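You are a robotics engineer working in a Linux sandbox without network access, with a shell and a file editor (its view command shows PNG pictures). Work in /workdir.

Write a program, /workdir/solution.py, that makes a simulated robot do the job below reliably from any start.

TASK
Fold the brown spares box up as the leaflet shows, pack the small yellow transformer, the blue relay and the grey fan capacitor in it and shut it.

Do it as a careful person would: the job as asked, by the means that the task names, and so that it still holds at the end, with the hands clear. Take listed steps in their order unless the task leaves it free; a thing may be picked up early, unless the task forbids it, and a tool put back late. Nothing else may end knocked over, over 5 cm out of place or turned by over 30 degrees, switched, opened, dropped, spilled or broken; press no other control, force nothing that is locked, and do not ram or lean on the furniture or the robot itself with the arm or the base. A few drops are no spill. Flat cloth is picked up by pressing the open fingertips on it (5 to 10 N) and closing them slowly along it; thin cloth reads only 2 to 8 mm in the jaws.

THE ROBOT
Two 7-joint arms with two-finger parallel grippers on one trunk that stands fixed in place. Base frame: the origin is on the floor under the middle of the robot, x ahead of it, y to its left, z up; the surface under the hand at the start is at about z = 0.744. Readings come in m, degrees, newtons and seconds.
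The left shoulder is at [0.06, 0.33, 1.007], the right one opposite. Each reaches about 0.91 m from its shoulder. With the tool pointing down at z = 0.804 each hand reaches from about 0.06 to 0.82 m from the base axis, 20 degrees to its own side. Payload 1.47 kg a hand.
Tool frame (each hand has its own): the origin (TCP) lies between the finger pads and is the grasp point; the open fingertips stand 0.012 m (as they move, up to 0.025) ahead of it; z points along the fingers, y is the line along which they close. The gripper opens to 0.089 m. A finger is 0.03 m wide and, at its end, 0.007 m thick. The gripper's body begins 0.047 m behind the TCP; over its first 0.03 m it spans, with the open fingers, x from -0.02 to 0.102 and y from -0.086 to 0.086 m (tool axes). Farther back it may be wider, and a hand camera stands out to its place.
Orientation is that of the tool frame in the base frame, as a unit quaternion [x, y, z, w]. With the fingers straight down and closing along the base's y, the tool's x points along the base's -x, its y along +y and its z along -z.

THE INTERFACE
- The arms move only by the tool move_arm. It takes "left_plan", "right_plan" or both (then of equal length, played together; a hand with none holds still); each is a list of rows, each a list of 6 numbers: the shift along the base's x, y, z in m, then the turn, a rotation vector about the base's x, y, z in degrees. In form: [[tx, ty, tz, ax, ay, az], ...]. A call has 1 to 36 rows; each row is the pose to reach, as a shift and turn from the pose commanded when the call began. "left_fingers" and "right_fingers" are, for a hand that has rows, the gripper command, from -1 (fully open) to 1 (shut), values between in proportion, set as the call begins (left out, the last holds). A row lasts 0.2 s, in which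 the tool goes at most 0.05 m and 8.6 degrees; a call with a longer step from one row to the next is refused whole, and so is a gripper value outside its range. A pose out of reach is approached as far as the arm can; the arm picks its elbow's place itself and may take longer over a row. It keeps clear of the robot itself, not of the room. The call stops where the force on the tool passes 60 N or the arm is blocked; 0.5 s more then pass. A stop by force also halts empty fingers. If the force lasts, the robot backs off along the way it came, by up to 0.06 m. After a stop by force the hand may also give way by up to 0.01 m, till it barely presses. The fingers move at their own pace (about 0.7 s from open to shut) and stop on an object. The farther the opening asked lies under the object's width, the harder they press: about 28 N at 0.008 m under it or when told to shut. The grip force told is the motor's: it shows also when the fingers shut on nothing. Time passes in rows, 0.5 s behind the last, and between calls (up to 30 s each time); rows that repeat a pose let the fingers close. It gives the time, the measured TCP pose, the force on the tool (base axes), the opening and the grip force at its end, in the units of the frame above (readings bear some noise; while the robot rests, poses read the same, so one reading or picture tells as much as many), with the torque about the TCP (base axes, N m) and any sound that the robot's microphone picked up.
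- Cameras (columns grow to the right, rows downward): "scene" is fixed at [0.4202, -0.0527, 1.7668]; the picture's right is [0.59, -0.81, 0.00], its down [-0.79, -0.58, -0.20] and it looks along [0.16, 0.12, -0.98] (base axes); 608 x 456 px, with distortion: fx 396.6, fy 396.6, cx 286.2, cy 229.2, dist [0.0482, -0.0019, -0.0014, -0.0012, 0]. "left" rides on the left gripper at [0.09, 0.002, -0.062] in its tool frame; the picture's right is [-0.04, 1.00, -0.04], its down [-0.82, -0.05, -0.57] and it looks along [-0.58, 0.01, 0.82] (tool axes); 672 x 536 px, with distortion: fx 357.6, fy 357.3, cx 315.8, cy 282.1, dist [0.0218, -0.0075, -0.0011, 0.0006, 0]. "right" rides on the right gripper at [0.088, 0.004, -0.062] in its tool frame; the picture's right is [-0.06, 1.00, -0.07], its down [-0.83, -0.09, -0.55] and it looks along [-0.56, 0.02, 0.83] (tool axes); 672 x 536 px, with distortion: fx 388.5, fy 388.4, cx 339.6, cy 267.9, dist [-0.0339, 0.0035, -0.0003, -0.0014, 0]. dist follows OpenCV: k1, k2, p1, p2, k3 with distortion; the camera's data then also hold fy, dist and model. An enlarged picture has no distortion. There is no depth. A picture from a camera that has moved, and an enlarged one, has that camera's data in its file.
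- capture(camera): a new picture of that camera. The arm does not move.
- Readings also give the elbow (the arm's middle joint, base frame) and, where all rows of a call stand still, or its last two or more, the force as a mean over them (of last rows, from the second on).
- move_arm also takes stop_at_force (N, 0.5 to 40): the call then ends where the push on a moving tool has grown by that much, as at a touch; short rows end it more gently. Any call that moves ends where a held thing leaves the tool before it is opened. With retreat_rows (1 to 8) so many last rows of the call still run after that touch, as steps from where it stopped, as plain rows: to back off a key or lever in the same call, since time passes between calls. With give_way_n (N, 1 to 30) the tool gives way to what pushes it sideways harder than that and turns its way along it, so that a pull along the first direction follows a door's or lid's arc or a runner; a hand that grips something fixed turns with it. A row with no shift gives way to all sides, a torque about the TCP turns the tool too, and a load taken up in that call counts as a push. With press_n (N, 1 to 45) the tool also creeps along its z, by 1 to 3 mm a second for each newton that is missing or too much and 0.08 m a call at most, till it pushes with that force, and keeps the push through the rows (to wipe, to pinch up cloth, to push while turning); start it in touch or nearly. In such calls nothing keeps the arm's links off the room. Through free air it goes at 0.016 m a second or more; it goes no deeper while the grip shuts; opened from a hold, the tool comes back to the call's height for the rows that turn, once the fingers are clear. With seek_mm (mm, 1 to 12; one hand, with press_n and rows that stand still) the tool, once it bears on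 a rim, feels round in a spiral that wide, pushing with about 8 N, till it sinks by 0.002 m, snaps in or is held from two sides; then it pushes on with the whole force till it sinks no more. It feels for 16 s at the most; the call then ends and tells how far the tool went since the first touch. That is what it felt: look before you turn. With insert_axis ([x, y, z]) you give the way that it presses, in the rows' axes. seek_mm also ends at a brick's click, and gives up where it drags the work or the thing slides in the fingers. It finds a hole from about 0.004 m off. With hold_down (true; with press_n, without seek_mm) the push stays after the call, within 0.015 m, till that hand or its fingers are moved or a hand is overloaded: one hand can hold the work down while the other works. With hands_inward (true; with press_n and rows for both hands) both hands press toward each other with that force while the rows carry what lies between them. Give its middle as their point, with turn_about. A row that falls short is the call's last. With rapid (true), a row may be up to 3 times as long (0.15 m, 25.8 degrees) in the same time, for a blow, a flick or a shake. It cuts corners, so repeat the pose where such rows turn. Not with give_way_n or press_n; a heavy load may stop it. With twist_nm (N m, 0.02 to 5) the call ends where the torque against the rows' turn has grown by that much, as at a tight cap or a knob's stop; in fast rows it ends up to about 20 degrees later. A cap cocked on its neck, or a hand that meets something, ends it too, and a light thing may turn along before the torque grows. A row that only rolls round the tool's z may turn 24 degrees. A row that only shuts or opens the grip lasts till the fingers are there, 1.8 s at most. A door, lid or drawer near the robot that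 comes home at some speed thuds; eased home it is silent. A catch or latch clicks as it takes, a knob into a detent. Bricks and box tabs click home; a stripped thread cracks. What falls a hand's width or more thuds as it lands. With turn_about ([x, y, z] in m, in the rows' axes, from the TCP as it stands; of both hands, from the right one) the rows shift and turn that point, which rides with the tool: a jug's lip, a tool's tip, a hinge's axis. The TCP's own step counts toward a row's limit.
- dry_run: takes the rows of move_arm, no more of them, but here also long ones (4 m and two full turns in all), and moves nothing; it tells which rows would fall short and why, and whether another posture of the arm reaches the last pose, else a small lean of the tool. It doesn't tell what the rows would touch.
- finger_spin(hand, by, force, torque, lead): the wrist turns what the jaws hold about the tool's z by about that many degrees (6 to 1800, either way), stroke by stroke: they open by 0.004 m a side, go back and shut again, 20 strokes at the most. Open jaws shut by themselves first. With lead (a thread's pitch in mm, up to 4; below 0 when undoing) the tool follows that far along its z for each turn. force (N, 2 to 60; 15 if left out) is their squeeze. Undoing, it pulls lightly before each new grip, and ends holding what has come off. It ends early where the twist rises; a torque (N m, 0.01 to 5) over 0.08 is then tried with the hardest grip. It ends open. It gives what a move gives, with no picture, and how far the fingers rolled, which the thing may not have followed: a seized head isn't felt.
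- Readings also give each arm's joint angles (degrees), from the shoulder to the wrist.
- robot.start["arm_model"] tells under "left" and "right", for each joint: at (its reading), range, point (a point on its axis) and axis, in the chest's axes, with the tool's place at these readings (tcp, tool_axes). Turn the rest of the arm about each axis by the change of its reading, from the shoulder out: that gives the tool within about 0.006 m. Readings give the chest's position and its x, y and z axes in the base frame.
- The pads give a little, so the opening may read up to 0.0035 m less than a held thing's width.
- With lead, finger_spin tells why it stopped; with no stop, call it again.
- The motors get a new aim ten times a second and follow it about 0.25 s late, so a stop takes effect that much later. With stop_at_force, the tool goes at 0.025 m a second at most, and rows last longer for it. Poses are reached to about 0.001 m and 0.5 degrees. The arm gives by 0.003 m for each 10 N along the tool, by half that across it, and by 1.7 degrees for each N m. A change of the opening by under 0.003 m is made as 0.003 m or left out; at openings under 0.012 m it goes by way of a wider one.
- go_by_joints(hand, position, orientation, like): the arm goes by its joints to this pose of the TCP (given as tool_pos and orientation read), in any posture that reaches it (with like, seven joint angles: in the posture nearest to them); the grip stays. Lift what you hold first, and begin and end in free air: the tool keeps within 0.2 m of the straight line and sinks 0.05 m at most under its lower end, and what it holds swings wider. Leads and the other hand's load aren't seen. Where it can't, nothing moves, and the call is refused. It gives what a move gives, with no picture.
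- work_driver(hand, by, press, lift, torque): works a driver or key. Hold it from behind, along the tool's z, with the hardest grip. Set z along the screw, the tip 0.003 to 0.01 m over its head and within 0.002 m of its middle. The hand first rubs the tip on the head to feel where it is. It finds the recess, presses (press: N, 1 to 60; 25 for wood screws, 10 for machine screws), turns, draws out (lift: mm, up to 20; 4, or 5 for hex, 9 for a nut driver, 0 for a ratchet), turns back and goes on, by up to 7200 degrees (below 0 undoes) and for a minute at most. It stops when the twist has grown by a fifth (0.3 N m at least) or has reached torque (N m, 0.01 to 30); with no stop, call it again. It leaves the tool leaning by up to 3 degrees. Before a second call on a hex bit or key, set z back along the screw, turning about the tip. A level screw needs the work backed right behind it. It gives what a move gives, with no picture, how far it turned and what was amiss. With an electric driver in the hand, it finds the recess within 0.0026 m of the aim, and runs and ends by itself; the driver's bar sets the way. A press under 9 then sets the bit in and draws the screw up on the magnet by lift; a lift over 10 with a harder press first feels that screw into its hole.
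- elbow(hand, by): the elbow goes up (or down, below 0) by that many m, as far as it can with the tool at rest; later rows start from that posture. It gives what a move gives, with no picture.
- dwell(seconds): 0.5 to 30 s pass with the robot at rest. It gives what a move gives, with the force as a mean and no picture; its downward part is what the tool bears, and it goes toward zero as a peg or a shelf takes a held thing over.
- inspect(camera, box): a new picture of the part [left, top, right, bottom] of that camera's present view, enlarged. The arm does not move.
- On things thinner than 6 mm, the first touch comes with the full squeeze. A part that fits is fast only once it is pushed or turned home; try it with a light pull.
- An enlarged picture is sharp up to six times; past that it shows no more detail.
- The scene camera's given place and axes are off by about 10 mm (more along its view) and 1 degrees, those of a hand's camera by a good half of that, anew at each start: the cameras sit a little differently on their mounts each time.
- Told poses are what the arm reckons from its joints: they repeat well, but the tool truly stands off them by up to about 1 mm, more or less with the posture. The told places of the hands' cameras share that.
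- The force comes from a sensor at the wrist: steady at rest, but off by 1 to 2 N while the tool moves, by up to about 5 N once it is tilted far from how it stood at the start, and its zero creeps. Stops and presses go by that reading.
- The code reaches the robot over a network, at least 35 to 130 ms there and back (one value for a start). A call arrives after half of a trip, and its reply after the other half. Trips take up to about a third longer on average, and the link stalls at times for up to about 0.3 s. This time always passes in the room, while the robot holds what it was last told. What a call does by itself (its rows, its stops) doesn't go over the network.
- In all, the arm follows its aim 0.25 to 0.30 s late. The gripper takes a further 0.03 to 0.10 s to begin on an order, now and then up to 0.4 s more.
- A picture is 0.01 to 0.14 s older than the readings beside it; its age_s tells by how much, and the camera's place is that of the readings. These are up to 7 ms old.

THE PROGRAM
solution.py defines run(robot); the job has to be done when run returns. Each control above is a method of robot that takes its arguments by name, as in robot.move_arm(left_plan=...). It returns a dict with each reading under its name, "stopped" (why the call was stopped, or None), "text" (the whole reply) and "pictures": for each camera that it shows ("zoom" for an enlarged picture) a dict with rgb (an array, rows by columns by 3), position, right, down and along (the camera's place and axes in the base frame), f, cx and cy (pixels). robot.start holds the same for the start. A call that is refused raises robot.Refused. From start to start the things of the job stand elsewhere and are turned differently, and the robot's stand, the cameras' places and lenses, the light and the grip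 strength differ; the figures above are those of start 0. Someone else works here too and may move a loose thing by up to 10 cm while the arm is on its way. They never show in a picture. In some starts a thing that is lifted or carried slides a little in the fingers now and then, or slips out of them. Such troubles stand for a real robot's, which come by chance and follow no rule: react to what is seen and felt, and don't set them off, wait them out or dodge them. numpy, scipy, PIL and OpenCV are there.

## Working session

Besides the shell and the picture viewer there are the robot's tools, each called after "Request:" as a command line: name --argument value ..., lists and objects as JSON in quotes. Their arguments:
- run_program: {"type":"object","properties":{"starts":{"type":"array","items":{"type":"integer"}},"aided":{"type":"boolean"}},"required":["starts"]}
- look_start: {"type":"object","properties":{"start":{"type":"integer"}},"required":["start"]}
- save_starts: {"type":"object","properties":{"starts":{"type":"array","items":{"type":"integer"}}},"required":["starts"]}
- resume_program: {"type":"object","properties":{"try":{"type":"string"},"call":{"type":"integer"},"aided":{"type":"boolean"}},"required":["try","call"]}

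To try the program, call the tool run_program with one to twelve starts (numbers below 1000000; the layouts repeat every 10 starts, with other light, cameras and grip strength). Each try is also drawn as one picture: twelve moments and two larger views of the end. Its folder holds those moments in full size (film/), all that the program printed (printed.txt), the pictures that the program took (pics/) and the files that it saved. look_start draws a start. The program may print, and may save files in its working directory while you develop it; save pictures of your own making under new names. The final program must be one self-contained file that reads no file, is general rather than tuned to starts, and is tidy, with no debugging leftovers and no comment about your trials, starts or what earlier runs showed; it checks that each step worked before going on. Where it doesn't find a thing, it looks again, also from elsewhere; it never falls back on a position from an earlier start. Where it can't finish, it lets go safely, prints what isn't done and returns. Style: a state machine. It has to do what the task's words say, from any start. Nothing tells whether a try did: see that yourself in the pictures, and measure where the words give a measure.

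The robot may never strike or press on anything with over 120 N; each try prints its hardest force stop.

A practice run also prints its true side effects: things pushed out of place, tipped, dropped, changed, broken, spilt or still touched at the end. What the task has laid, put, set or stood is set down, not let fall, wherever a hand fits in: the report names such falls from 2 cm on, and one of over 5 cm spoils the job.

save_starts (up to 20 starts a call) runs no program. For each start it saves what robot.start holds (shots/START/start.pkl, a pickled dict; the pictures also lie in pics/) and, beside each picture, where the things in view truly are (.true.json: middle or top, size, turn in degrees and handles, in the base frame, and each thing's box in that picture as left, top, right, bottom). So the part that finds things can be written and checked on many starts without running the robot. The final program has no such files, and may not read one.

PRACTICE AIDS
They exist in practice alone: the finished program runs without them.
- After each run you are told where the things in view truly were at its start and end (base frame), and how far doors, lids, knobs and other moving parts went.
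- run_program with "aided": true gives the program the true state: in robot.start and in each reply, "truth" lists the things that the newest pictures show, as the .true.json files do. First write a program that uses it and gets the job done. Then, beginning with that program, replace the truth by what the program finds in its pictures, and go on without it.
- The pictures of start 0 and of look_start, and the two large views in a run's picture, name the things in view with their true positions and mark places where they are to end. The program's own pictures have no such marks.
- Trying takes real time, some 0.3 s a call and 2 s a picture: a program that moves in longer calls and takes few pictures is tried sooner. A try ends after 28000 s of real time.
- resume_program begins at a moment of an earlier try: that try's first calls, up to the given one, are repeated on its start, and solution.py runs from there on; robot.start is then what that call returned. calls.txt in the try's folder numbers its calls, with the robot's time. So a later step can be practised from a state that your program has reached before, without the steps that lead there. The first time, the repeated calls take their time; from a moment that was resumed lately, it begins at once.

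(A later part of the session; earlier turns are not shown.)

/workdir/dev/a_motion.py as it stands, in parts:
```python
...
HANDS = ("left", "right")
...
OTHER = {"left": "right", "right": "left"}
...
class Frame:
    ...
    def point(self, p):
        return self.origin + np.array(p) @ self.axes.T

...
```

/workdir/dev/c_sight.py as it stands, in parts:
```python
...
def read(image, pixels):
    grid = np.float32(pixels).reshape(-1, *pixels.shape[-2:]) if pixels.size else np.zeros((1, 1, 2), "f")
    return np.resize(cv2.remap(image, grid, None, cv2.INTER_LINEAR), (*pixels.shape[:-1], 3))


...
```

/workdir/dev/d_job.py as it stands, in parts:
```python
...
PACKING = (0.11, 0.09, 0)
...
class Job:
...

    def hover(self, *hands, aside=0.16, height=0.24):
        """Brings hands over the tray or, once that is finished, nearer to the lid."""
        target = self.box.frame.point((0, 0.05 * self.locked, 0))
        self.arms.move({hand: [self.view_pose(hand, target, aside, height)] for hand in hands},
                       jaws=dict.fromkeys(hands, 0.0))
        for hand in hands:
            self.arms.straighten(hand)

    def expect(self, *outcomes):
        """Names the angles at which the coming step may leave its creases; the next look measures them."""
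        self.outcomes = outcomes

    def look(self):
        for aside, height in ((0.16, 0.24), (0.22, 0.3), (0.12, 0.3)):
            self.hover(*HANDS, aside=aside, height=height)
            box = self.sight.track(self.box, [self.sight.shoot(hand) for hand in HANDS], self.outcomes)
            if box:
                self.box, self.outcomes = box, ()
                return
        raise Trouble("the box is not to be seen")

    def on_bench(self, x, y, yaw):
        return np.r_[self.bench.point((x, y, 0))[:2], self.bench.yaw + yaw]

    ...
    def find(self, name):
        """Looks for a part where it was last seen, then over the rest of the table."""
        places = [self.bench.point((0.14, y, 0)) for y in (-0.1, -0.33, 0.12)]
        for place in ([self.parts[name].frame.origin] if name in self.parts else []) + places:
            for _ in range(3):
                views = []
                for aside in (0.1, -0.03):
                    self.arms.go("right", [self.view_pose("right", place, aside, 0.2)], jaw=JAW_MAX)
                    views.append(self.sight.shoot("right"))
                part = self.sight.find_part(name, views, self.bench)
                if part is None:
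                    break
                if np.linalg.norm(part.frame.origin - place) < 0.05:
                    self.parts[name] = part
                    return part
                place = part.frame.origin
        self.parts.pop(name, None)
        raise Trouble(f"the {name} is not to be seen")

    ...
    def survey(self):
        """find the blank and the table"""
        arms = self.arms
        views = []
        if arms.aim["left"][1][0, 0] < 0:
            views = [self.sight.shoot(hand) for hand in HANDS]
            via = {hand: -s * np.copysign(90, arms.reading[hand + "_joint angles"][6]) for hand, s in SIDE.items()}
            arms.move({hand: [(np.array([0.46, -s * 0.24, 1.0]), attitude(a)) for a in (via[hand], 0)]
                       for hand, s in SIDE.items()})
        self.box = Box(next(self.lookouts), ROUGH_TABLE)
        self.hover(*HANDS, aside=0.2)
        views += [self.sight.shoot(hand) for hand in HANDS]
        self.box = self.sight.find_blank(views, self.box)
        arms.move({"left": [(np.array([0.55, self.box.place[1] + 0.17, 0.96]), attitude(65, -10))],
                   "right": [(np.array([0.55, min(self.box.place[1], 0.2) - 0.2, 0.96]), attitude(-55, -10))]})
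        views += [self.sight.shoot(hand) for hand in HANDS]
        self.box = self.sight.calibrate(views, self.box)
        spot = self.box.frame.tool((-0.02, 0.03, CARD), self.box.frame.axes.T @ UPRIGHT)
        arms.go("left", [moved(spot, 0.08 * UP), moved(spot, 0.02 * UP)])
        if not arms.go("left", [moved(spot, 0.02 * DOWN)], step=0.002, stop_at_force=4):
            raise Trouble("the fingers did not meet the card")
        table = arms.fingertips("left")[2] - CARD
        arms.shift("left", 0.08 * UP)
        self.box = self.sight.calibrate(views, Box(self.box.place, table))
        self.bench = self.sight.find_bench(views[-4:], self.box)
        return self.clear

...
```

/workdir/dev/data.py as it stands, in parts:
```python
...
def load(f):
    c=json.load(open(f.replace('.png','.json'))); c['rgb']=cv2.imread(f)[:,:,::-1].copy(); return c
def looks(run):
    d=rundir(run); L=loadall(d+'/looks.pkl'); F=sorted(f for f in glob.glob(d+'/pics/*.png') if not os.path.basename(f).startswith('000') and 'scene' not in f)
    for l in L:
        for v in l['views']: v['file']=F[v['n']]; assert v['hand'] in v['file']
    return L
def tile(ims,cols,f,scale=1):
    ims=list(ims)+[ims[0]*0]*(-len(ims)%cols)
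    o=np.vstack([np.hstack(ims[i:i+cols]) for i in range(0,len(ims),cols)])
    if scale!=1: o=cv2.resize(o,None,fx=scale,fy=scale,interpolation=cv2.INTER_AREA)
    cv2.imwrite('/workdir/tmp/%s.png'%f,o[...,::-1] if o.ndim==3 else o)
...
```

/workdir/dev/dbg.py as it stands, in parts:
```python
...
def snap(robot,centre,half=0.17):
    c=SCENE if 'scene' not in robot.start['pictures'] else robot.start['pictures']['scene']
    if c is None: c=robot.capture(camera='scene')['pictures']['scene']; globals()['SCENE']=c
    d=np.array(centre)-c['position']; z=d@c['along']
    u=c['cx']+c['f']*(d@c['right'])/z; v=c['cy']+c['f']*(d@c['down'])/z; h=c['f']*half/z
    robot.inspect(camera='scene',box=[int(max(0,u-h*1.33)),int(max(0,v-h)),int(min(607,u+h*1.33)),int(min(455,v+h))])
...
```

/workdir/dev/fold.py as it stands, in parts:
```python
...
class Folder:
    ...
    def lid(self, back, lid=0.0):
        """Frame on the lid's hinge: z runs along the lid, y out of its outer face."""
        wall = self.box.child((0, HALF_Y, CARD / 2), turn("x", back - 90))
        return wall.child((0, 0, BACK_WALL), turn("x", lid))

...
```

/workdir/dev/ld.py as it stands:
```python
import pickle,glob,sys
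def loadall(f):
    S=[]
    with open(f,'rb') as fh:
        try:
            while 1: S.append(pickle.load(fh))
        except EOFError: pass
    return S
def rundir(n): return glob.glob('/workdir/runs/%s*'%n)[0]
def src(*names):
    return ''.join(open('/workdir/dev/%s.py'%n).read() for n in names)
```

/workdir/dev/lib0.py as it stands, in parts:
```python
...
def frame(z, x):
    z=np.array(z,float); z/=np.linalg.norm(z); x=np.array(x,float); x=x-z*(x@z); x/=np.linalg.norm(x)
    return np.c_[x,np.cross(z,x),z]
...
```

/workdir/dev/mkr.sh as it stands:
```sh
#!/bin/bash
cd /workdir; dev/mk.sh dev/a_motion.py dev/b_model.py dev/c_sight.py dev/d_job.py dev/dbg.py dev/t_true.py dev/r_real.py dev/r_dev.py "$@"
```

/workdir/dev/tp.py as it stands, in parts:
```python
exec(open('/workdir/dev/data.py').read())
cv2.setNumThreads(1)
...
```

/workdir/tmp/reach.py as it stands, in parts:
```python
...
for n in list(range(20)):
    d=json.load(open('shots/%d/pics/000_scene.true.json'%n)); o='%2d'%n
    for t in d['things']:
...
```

Request:
run_program --starts '[2,5,7,8]' --aided true

```text
start 2: the program ran to its end; ended at 100 s after 74 calls; force stops 0; side effects: none; picture: runs/055_start2/film.png
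truly, at the start (base frame, m): brown spares box middle [0.628, 0.176, 0.737], turned -23.0 degrees; small yellow transformer middle [0.787, 0.007, 0.747], turned 86.0 degrees; brown spares box inside top [0.629, 0.178, 0.738], turned -23.0 degrees; blue relay middle [0.537, -0.033, 0.746], turned -90.0 degrees; grey fan capacitor middle [0.654, -0.077, 0.745], turned 99.0 degrees; brown spares box left front ear middle [0.486, 0.125, 0.737], turned to -0.0 degrees (shut 90.0, open 0.0); brown spares box left side middle [0.526, 0.22, 0.737], turned to 0.0 degrees (shut 90.0, open 0.0); brown spares box left back ear middle [0.566, 0.312, 0.737], turned to 0.0 degrees (shut 90.0, open 0.0); brown spares box front wall middle [0.589, 0.083, 0.737], turned to -0.0 degrees (shut 90.0, open 0.0); brown spares box wall top middle [0.578, 0.058, 0.737], turned to -0.0 degrees (shut 90.0, open 0.0); brown spares box inner wall middle [0.567, 0.033, 0.737], turned to 0.0 degrees (shut 90.0, open 0.0); brown spares box back wall middle [0.668, 0.269, 0.737], turned to -0.0 degrees (shut 90.0, open 0.0); brown spares box left lid wing middle [0.614, 0.399, 0.737], turned to 0.0 degrees (shut 90.0, open 0.0)
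truly, at the end (base frame, m): brown spares box middle [0.628, 0.176, 0.737], turned -23.0 degrees; small yellow transformer middle [0.787, 0.007, 0.747], turned 86.0 degrees; brown spares box inside top [0.629, 0.178, 0.738], turned -23.0 degrees; blue relay middle [0.537, -0.033, 0.746], turned -90.0 degrees; grey fan capacitor middle [0.654, -0.077, 0.745], turned 99.0 degrees; brown spares box left side middle [0.526, 0.22, 0.737], turned to 0.0 degrees (shut 90.0, open 0.0); brown spares box left front ear middle [0.486, 0.125, 0.737], turned to -0.0 degrees (shut 90.0, open 0.0); brown spares box front wall middle [0.589, 0.083, 0.737], turned to -0.0 degrees (shut 90.0, open 0.0); brown spares box wall top middle [0.578, 0.058, 0.737], turned to 0.0 degrees (shut 90.0, open 0.0); brown spares box inner wall middle [0.567, 0.033, 0.737], turned to 0.0 degrees (shut 90.0, open 0.0); brown spares box left lid wing middle [0.614, 0.399, 0.737], turned to 0.0 degrees (shut 90.0, open 0.0); brown spares box left back ear middle [0.566, 0.312, 0.737], turned to 0.0 degrees (shut 90.0, open 0.0); brown spares box back wall middle [0.668, 0.269, 0.737], turned to 0.0 degrees (shut 90.0, open 0.0); brown spares box lid middle [0.705, 0.357, 0.737], turned to -0.0 degrees (shut 90.0, open 0.0); brown spares box lid flap middle [0.741, 0.44, 0.737], turned to 0.0 degrees (shut 90.0, open 0.0); brown spares box right side middle [0.73, 0.133, 0.737], turned to -0.0 degrees (shut 90.0, open 0.0)
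truly, parts that move: brown spares box left front ear turns from 90 (shut) to 0 (open) degrees: -0 at the start, -0 to -0 on the way, -0 at the end; brown spares box left side turns from 90 (shut) to 0 (open) degrees: 0 at the start, 0 to 0 on the way, 0 at the end; brown spares box left back ear turns from 90 (shut) to 0 (open) degrees: 0 at the start, 0 to 0 on the way, 0 at the end; brown spares box front wall turns from 90 (shut) to 0 (open) degrees: -0 at the start, -0 to -0 on the way, -0 at the end; brown spares box wall top turns from 90 (shut) to 0 (open) degrees: -0 at the start, -0 to -0 on the way, 0 at the end; brown spares box inner wall turns from 90 (shut) to 0 (open) degrees: 0 at the start, 0 to 0 on the way, 0 at the end; brown spares box back wall turns from 90 (shut) to 0 (open) degrees: -0 at the start, -0 to -0 on the way, 0 at the end; brown spares box left lid wing turns from 90 (shut) to 0 (open) degrees: 0 at the start, 0 to 0 on the way, 0 at the end

start 5: the program ran to its end; ended at 891 s after 462 calls; force stops 0; side effects: none; picture: runs/055_start5/film.png
truly, at the start (base frame, m): brown spares box middle [0.636, 0.211, 0.751], turned 0.0 degrees; small yellow transformer middle [0.638, -0.077, 0.761], turned 160.0 degrees; brown spares box inside top [0.636, 0.213, 0.752], turned 0.0 degrees; blue relay middle [0.732, -0.167, 0.76], turned -8.0 degrees; grey fan capacitor middle [0.728, -0.025, 0.76], turned 74.0 degrees; brown spares box left side middle [0.525, 0.212, 0.751], turned to 0.0 degrees (shut 90.0, open 0.0); brown spares box left back ear middle [0.526, 0.312, 0.751], turned to 0.0 degrees (shut 90.0, open 0.0); brown spares box left front ear middle [0.525, 0.109, 0.751], turned to -0.0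 degrees (shut 90.0, open 0.0); brown spares box inner wall middle [0.635, 0.056, 0.751], turned to 0.0 degrees (shut 90.0, open 0.0); brown spares box left lid wing middle [0.537, 0.411, 0.751], turned to 0.0 degrees (shut 90.0, open 0.0); brown spares box front wall middle [0.636, 0.11, 0.751], turned to -0.0 degrees (shut 90.0, open 0.0); brown spares box back wall middle [0.637, 0.312, 0.751], turned to -0.0 degrees (shut 90.0, open 0.0); brown spares box wall top middle [0.636, 0.083, 0.751], turned to -0.0 degrees (shut 90.0, open 0.0); brown spares box lid middle [0.637, 0.407, 0.751], turned to 0.0 degrees (shut 90.0, open 0.0)
truly, at the end (base frame, m): brown spares box middle [0.578, 0.072, 0.751], turned -7.0 degrees; brown spares box inside top [0.578, 0.074, 0.752], turned -7.0 degrees; brown spares box wall top middle [0.569, -0.001, 0.799], turned to 86.2 degrees (shut 90.0, open 0.0); brown spares box lid flap middle [0.57, 0.008, 0.778], turned to 86.6 degrees (shut 90.0, open 0.0); brown spares box front wall middle [0.569, -0.004, 0.775], turned to 89.4 degrees (shut 90.0, open 0.0); brown spares box inner wall middle [0.57, 0.003, 0.776], turned to 92.9 degrees (shut 90.0, open 0.0); brown spares box lid middle [0.579, 0.079, 0.798], turned to 93.1 degrees (shut 90.0, open 0.0); brown spares box left lid wing middle [0.499, 0.086, 0.78], turned to 95.5 degrees (shut 90.0, open 0.0); brown spares box left side middle [0.492, 0.083, 0.775], turned to 90.4 degrees (shut 90.0, open 0.0); brown spares box right lid wing middle [0.658, 0.067, 0.78], turned to 95.7 degrees (shut 90.0, open 0.0); brown spares box back wall middle [0.587, 0.15, 0.775], turned to 87.4 degrees (shut 90.0, open 0.0); brown spares box right side middle [0.663, 0.062, 0.775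], turned to 91.4 degrees (shut 90.0, open 0.0); leaflet middle [0.944, 0.318, 0.882], turned -88.0 degrees
truly, parts that move: brown spares box left side turns from 90 (shut) to 0 (open) degrees: 0 at the start, 0 to 159 on the way, 90.4 at the end; brown spares box left back ear turns from 90 (shut) to 0 (open) degrees: 0 at the start, -72.7 to 156.7 on the way, 89.4 at the end; brown spares box left front ear turns from 90 (shut) to 0 (open) degrees: -0 at the start, -70.4 to 153.9 on the way, 89.6 at the end; brown spares box inner wall turns from 90 (shut) to 0 (open) degrees: 0 at the start, 0 to 109.7 on the way, 92.9 at the end; brown spares box left lid wing turns from 90 (shut) to 0 (open) degrees: 0 at the start, 0 to 164.2 on the way, 95.5 at the end; brown spares box front wall turns from 90 (shut) to 0 (open) degrees: -0 at the start, -1.3 to 90.5 on the way, 89.4 at the end; brown spares box back wall turns from 90 (shut) to 0 (open) degrees: -0 at the start, -0.8 to 90.5 on the way, 87.4 at the end; brown spares box wall top turns from 90 (shut) to 0 (open) degrees: -0 at the start, -0 to 97.9 on the way, 86.2 at the end

start 7: the program ran to its end; ended at 921 s after 491 calls; force stops 0; side effects: none; picture: runs/055_start7/film.png
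truly, at the start (base frame, m): brown spares box middle [0.643, 0.256, 0.75], turned -4.0 degrees; small yellow transformer middle [0.53, 0.068, 0.761], turned 124.0 degrees; brown spares box inside top [0.643, 0.258, 0.752], turned -4.0 degrees; blue relay middle [0.659, 0.057, 0.759], turned -10.0 degrees; grey fan capacitor middle [0.687, -0.109, 0.758], turned 80.0 degrees; brown spares box left back ear middle [0.54, 0.364, 0.75], turned to 0.0 degrees (shut 90.0, open 0.0); brown spares box left side middle [0.532, 0.264, 0.75], turned to 0.0 degrees (shut 90.0, open 0.0); brown spares box left lid wing middle [0.557, 0.462, 0.75], turned to 0.0 degrees (shut 90.0, open 0.0); brown spares box back wall middle [0.65, 0.357, 0.75], turned to -0.0 degrees (shut 90.0, open 0.0); brown spares box lid middle [0.657, 0.452, 0.75], turned to 0.0 degrees (shut 90.0, open 0.0); brown spares box left front ear middle [0.525, 0.162, 0.75], turned to -0.0 degrees (shut 90.0, open 0.0); brown spares box lid flap middle [0.664, 0.543, 0.75], turned to 0.0 degrees (shut 90.0, open 0.0); brown spares box front wall middle [0.635, 0.156, 0.75], turned to -0.0 degrees (shut 90.0, open 0.0); brown spares box right back ear middle [0.76, 0.348, 0.75], turned to 0.0 degrees (shut 90.0, open 0.0); brown spares box right lid wing middle [0.757, 0.448, 0.75], turned to 0.0 degrees (shut 90.0, open 0.0); brown spares box wall top middle [0.633, 0.128, 0.75], turned to -0.0 degrees (shut 90.0, open 0.0)
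truly, at the end (base frame, m): brown spares box inside top [0.536, 0.095, 0.752], turned 4.0 degrees; brown spares box wall top middle [0.541, 0.02, 0.799], turned to 82.9 degrees (shut 90.0, open 0.0); brown spares box lid flap middle [0.541, 0.029, 0.778], turned to 86.7 degrees (shut 90.0, open 0.0); brown spares box front wall middle [0.541, 0.017, 0.774], turned to 89.4 degrees (shut 90.0, open 0.0); brown spares box inner wall middle [0.541, 0.024, 0.776], turned to 96.2 degrees (shut 90.0, open 0.0); brown spares box lid middle [0.536, 0.101, 0.798], turned to 92.9 degrees (shut 90.0, open 0.0); brown spares box left lid wing middle [0.456, 0.093, 0.78], turned to 95.8 degrees (shut 90.0, open 0.0); brown spares box left side middle [0.45, 0.088, 0.774], turned to 90.0 degrees (shut 90.0, open 0.0); brown spares box back wall middle [0.532, 0.171, 0.774], turned to 87.4 degrees (shut 90.0, open 0.0); brown spares box right lid wing middle [0.617, 0.103, 0.78], turned to 94.0 degrees (shut 90.0, open 0.0); brown spares box right side middle [0.622, 0.099, 0.774], turned to 91.5 degrees (shut 90.0, open 0.0)
truly, parts that move: brown spares box left back ear turns from 90 (shut) to 0 (open) degrees: 0 at the start, -75.3 to 157.6 on the way, 89.4 at the end; brown spares box left side turns from 90 (shut) to 0 (open) degrees: 0 at the start, 0 to 159.9 on the way, 90 at the end; brown spares box left lid wing turns from 90 (shut) to 0 (open) degrees: 0 at the start, -0.3 to 165.4 on the way, 95.8 at the end; brown spares box back wall turns from 90 (shut) to 0 (open) degrees: -0 at the start, -1.1 to 90.6 on the way, 87.4 at the end; brown spares box lid turns from 90 (shut) to 0 (open) degrees: 0 at the start, -0.3 to 92.9 on the way, 92.9 at the end; brown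 spares box left front ear turns from 90 (shut) to 0 (open) degrees: -0 at the start, -72.5 to 152.7 on the way, 89.6 at the end; brown spares box lid flap turns from 90 (shut) to 0 (open) degrees: 0 at the start, -1.3 to 97.6 on the way, 86.7 at the end; brown spares box front wall turns from 90 (shut) to 0 (open) degrees: -0 at the start, -1.9 to 90.5 on the way, 89.4 at the end

start 8: the program ran to its end; ended at 942 s after 481 calls; force stops 0; side effects: none; picture: runs/055_start8/film.png
truly, at the start (base frame, m): brown spares box middle [0.573, 0.196, 0.742], turned -33.0 degrees; small yellow transformer middle [0.647, -0.034, 0.752], turned 178.0 degrees; brown spares box inside top [0.574, 0.197, 0.744], turned -33.0 degrees; blue relay middle [0.542, -0.064, 0.752], turned -163.0 degrees; grey fan capacitor middle [0.559, -0.249, 0.75], turned 83.0 degrees; brown spares box left side middle [0.48, 0.256, 0.742], turned to 0.0 degrees (shut 90.0, open 0.0); brown spares box left back ear middle [0.534, 0.34, 0.742], turned to 0.0 degrees (shut 90.0, open 0.0); brown spares box left front ear middle [0.425, 0.169, 0.742], turned to -0.0 degrees (shut 90.0, open 0.0); brown spares box back wall middle [0.628, 0.281, 0.742], turned to -0.0 degrees (shut 90.0, open 0.0); brown spares box front wall middle [0.519, 0.111, 0.742], turned to -0.0 degrees (shut 90.0, open 0.0); brown spares box left lid wing middle [0.596, 0.418, 0.742], turned to 0.0 degrees (shut 90.0, open 0.0); brown spares box wall top middle [0.504, 0.088, 0.742], turned to -0.0 degrees (shut 90.0, open 0.0); brown spares box inner wall middle [0.49, 0.065, 0.742], turned to 0.0 degrees (shut 90.0, open 0.0); brown spares box lid middle [0.679, 0.361, 0.742], turned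 to 0.0 degrees (shut 90.0, open 0.0); brown spares box right side middle [0.667, 0.136, 0.742], turned to 0.0 degrees (shut 90.0, open 0.0); brown spares box right back ear middle [0.72, 0.221, 0.742], turned to 0.0 degrees (shut 90.0, open 0.0)
truly, at the end (base frame, m): brown spares box middle [0.523, 0.088, 0.742], turned 0.0 degrees; brown spares box wall top middle [0.522, 0.015, 0.791], turned to 84.0 degrees (shut 90.0, open 0.0); brown spares box lid flap middle [0.522, 0.023, 0.772], turned to 87.3 degrees (shut 90.0, open 0.0); brown spares box front wall middle [0.522, 0.012, 0.767], turned to 89.4 degrees (shut 90.0, open 0.0); brown spares box inner wall middle [0.522, 0.019, 0.767], turned to 95.1 degrees (shut 90.0, open 0.0); brown spares box lid middle [0.523, 0.096, 0.791], turned to 92.3 degrees (shut 90.0, open 0.0); brown spares box left lid wing middle [0.442, 0.093, 0.773], turned to 95.3 degrees (shut 90.0, open 0.0); brown spares box left side middle [0.436, 0.089, 0.767], turned to 90.3 degrees (shut 90.0, open 0.0); brown spares box back wall middle [0.523, 0.166, 0.767], turned to 87.4 degrees (shut 90.0, open 0.0); brown spares box right lid wing middle [0.603, 0.092, 0.773], turned to 94.2 degrees (shut 90.0, open 0.0); brown spares box right side middle [0.608, 0.088, 0.767], turned to 91.4 degrees (shut 90.0, open 0.0)
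truly, parts that move: brown spares box left side turns from 90 (shut) to 0 (open) degrees: 0 at the start, 0 to 159.7 on the way, 90.3 at the end; brown spares box left back ear turns from 90 (shut) to 0 (open) degrees: 0 at the start, -74.7 to 157.3 on the way, 89.4 at the end; brown spares box left front ear turns from 90 (shut) to 0 (open) degrees: -0 at the start, -72.8 to 154.8 on the way, 89.6 at the end; brown spares box back wall turns from 90 (shut) to 0 (open) degrees: -0 at the start, -1.1 to 90.6 on the way, 87.4 at the end; brown spares box front wall turns from 90 (shut) to 0 (open) degrees: -0 at the start, -1.8 to 90.6 on the way, 89.4 at the end; brown spares box left lid wing turns from 90 (shut) to 0 (open) degrees: 0 at the start, 0 to 165.1 on the way, 95.3 at the end; brown spares box wall top turns from 90 (shut) to 0 (open) degrees: -0 at the start, -0 to 97.8 on the way, 84 at the end; brown spares box inner wall turns from 90 (shut) to 0 (open) degrees: 0 at the start, 0 to 108.9 on the way, 95.1 at the end
```

```bash
cd /workdir/dev; python3 s.py 055 | grep -v '^[a-z_]*@' ; grep -E 'SEE|PRINT|==' ../runs/055_start2/log.txt; ls ../runs/055_start2/pics | head -30
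```

```text
##### 055_start2 74 100.1 s capture
    SEE transformer NONE !!
    SEE transformer NONE !!
    SEE transformer NONE !!
    PRINT While trying to set the parts aside: the transformer is not to be seen
    SEE transformer NONE !!
    SEE transformer NONE !!
    SEE transformer NONE !!
    PRINT While trying to set the parts aside: the transformer is not to be seen
    SEE transformer NONE !!
    SEE transformer NONE !!
    SEE transformer NONE !!
    PRINT While trying to set the parts aside: the transformer is not to be seen
GAVE UP  
##### 055_start5 462 890.8 s capture
    267 heard:click, click
    341 JOINTSr[   7   25   19  136  136   70 -173]
    342 JOINTSr[   7   25   19  136  136   70 -172]
    343 JOINTSr[   8   27   19  133  137   69 -172]
    344 JOINTSr[   8   27   19  134  137   69 -172]
    346 JOINTSr[   8   27   19  134  137   69 -172]
    SEE track v2 (578 78 -6.2) err 1.2 -0.1 -0.2 agr 0.81 BW=41/42 RW=96/96 LW=100/96 !!
END  
##### 055_start7 491 920.8 s capture
    281 STOP row 9 (right hand): the force on the tool changed by as much as was a heard:click, click
    299 JOINTSl[ 69 -50 -57 170  47   2 -18]
    SEE track v2 (537 96 3.9) err 1.1 0.1 -0.1 agr 0.77 BW=41/41 RW=96/94 LW=102/96 !!
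    PRINT While trying to pack the parts: stopped in row 6 (right hand): the held thing left the tool; the commanded pose is now the measured one
END  
##### 055_start8 481 941.8 s capture
    123 JOINTSl[  28   31  -45  147   79   78 -174]
    274 STOP row 11 (right hand): the force on the tool changed by as much as was  heard:click, click
    SEE track v2 (524 91 -0.2) err 0.5 0.7 -0.2 agr 0.74 BW=41/40 RW=95/95 LW=102/96 !!
    PRINT While trying to pack the parts: the fingers did not close on the part
END  
== survey at call 0
SEE calibrate v6 (629 177 -23.1) err 1.2 1.2 -0.1 agr 0.94 
SEE bench [0.4428 0.     0.735 ] 6.2 (0.443, 6.3) 
== clear at call 13
SEE capacitor (658 -76 9) size 31 49 20 err -4.3 -0.4 0 
SEE capacitor (658 -75 9) size 31 50 19 err -4.4 -1.0 0 
SEE relay (538 -28 90) size 33 26 21 err -5.1 0.7 -0 
SEE relay (538 -27 90) size 34 27 21 err -5.6 1.1 -0 
SEE transformer NONE !!
SEE transformer NONE !!
SEE transformer NONE !!
PRINT While trying to set the parts aside: the transformer is not to be seen
== clear at call 45
SEE transformer NONE !!
SEE transformer NONE !!
SEE transformer NONE !!
PRINT While trying to set the parts aside: the transformer is not to be seen
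== clear at call 61
SEE transformer NONE !!
SEE transformer NONE !!
SEE transformer NONE !!
PRINT While trying to set the parts aside: the transformer is not to be seen
== GAVE UP
000_left.json
000_left.png
000_right.json
000_right.png
000_scene.json
000_scene.png
001_left.json
001_left.png
002_right.json
002_right.png
007_left.json
007_left.png
008_right.json
008_right.png
011_left.json
011_left.png
012_right.json
012_right.png
020_right.json
020_right.png
022_right.json
022_right.png
025_right.json
025_right.png
027_right.json
027_right.png
030_right.json
030_right.png
032_right.json
032_right.png
```

```bash
cd /workdir/dev; python3 - <<'EOF'
s=open('d_job.py').read()
def rep(a,b,n=1):
    global s
    assert s.count(a)>=1,a
    s=s.replace(a,b)
rep('''    def hover(self, *hands, aside=0.16, height=0.24):
        """Brings hands over the tray or, once that is finished, nearer to the lid."""
        target = self.box.frame.point((0, 0.05 * self.locked, 0))
''','''    def hover(self, hands, target, aside, height=0.24):
''')
rep('''    def expect(self''','''    def make_room(self, hand):
        self.hover([hand], self.on_bench(*PACKING), 0.38)

    def expect(self''')
rep('''    def look(self):
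        for aside''','''    def look(self):
        """Looks at the tray or, once that is finished, more towards the lid."""
        target = self.box.frame.point((0, 0.05 if self.locked else 0, 0))
        for aside''')
rep("self.hover(*HANDS, aside=aside, height=height)","self.hover(HANDS, target, aside, height)")
rep("self.hover(*HANDS, aside=0.2)","self.hover(HANDS, self.box.place, 0.2)")
import re
s,n=re.subn(r'self\.hover\((OTHER\[hand\]|"left"|"right"), aside=[\d.]+\)',r'self.make_room(\1)',s); print(n)
rep("[self.bench.point((0.14, y, 0)) for y in (-0.1, -0.33, 0.12)]","[self.bench.point((x, y, 0)) for y in (-0.1, -0.36, 0.14) for x in (0.15, 0.29)]")
open('d_job.py','w').write(s)
EOF
grep -n "hover(" d_job.py
cat > ../tmp/q.py <<'EOF'
exec(open('/workdir/dev/data.py').read())
ims=[]
for n in range(20):
    f=glob.glob('/workdir/shots/%d/pics/*scene.png'%n)[0]; im=cv2.imread(f)[...,::-1]
    t=[t for t in json.load(open(f.replace('.png','.true.json')))['things'] if t['name']=='leaflet'][0]
    b=[v for k,v in t.items() if 'box' in k or 'pix' in k][0]
    c=((b[0]+b[2])/2,(b[1]+b[3])/2)
    ims.append(cv2.resize(cv2.getRectSubPix(np.ascontiguousarray(im),(190,190),c),None,fx=1.6,fy=1.6,interpolation=cv2.INTER_CUBIC))
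print(t)
tile(ims,5,'a')
EOF
python3 ../tmp/q.py
```

```text
7
53:    def hover(self, hands, target, aside, height=0.24):
60:        self.hover([hand], self.on_bench(*PACKING), 0.38)
70:            self.hover(HANDS, target, aside, height)
564:        self.hover(HANDS, self.box.place, 0.2)Traceback (most recent call last):
  File "/workdir/dev/../tmp/q.py", line 5, in <module>
    t=[t for t in json.load(open(f.replace('.png','.true.json')))['things'] if t['name']=='leaflet'][0]
      ~~~~~~~~~~~~~~~~~~~~~~~~~~~~~~~~~~~~~~~~~~~~~~~~~~~~~~~~~~~~~~~~~~~~~~~~~~~~~~~~~~~~~~~~~~~~~~^^^
IndexError: list index out of range
```

View /workdir/tmp/a.png

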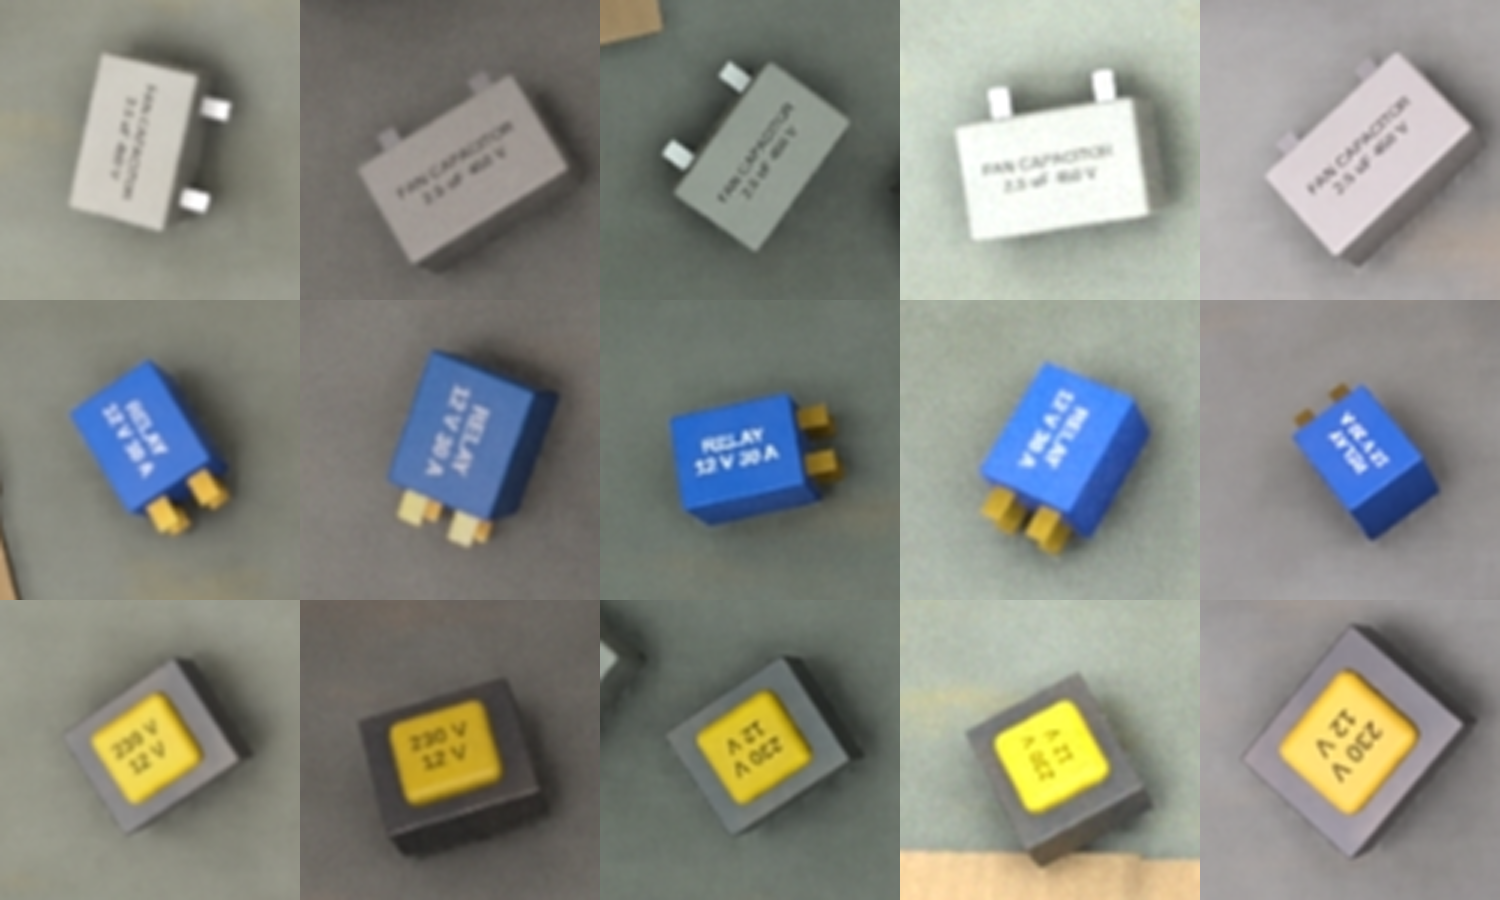

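```bash
cd /workdir/dev; sed -i "s/and 'scene' not in f)/and 'scene' not in f and 'zoom' not in f)/" data.py
cat > ../tmp/leaf.py <<'EOF'

MAXTROUBLE=6
_run=run
def run(robot):
    snap(robot,(0.96,0.3,0.88),0.3); _run(robot)
EOF
./mkr.sh tmp/leaf.py; python3 dry.py all 2>&1 | tail -15
```

```text
Traceback (most recent call last):
  File "/workdir/dev/dry.py", line 36, in <module>
    for n,(k,(x,a)) in enumerate(TABLES.items()): print(n,go((*k,YAW[n]),x,a))
                                                          ~~^^^^^^^^^^^^^^^^^
  File "/workdir/dev/dry.py", line 28, in go
    step('edge',j.to_edge)
    ~~~~^^^^^^^^^^^^^^^^^^
  File "/workdir/dev/dry.py", line 23, in step
    j.look(); j.arms.reset(); f(*args); j.look(); A=j.arms
    ~~~~~~^^
  File "<string>", line 372, in look
AttributeError: 'Job' object has no attribute 'locked'
```

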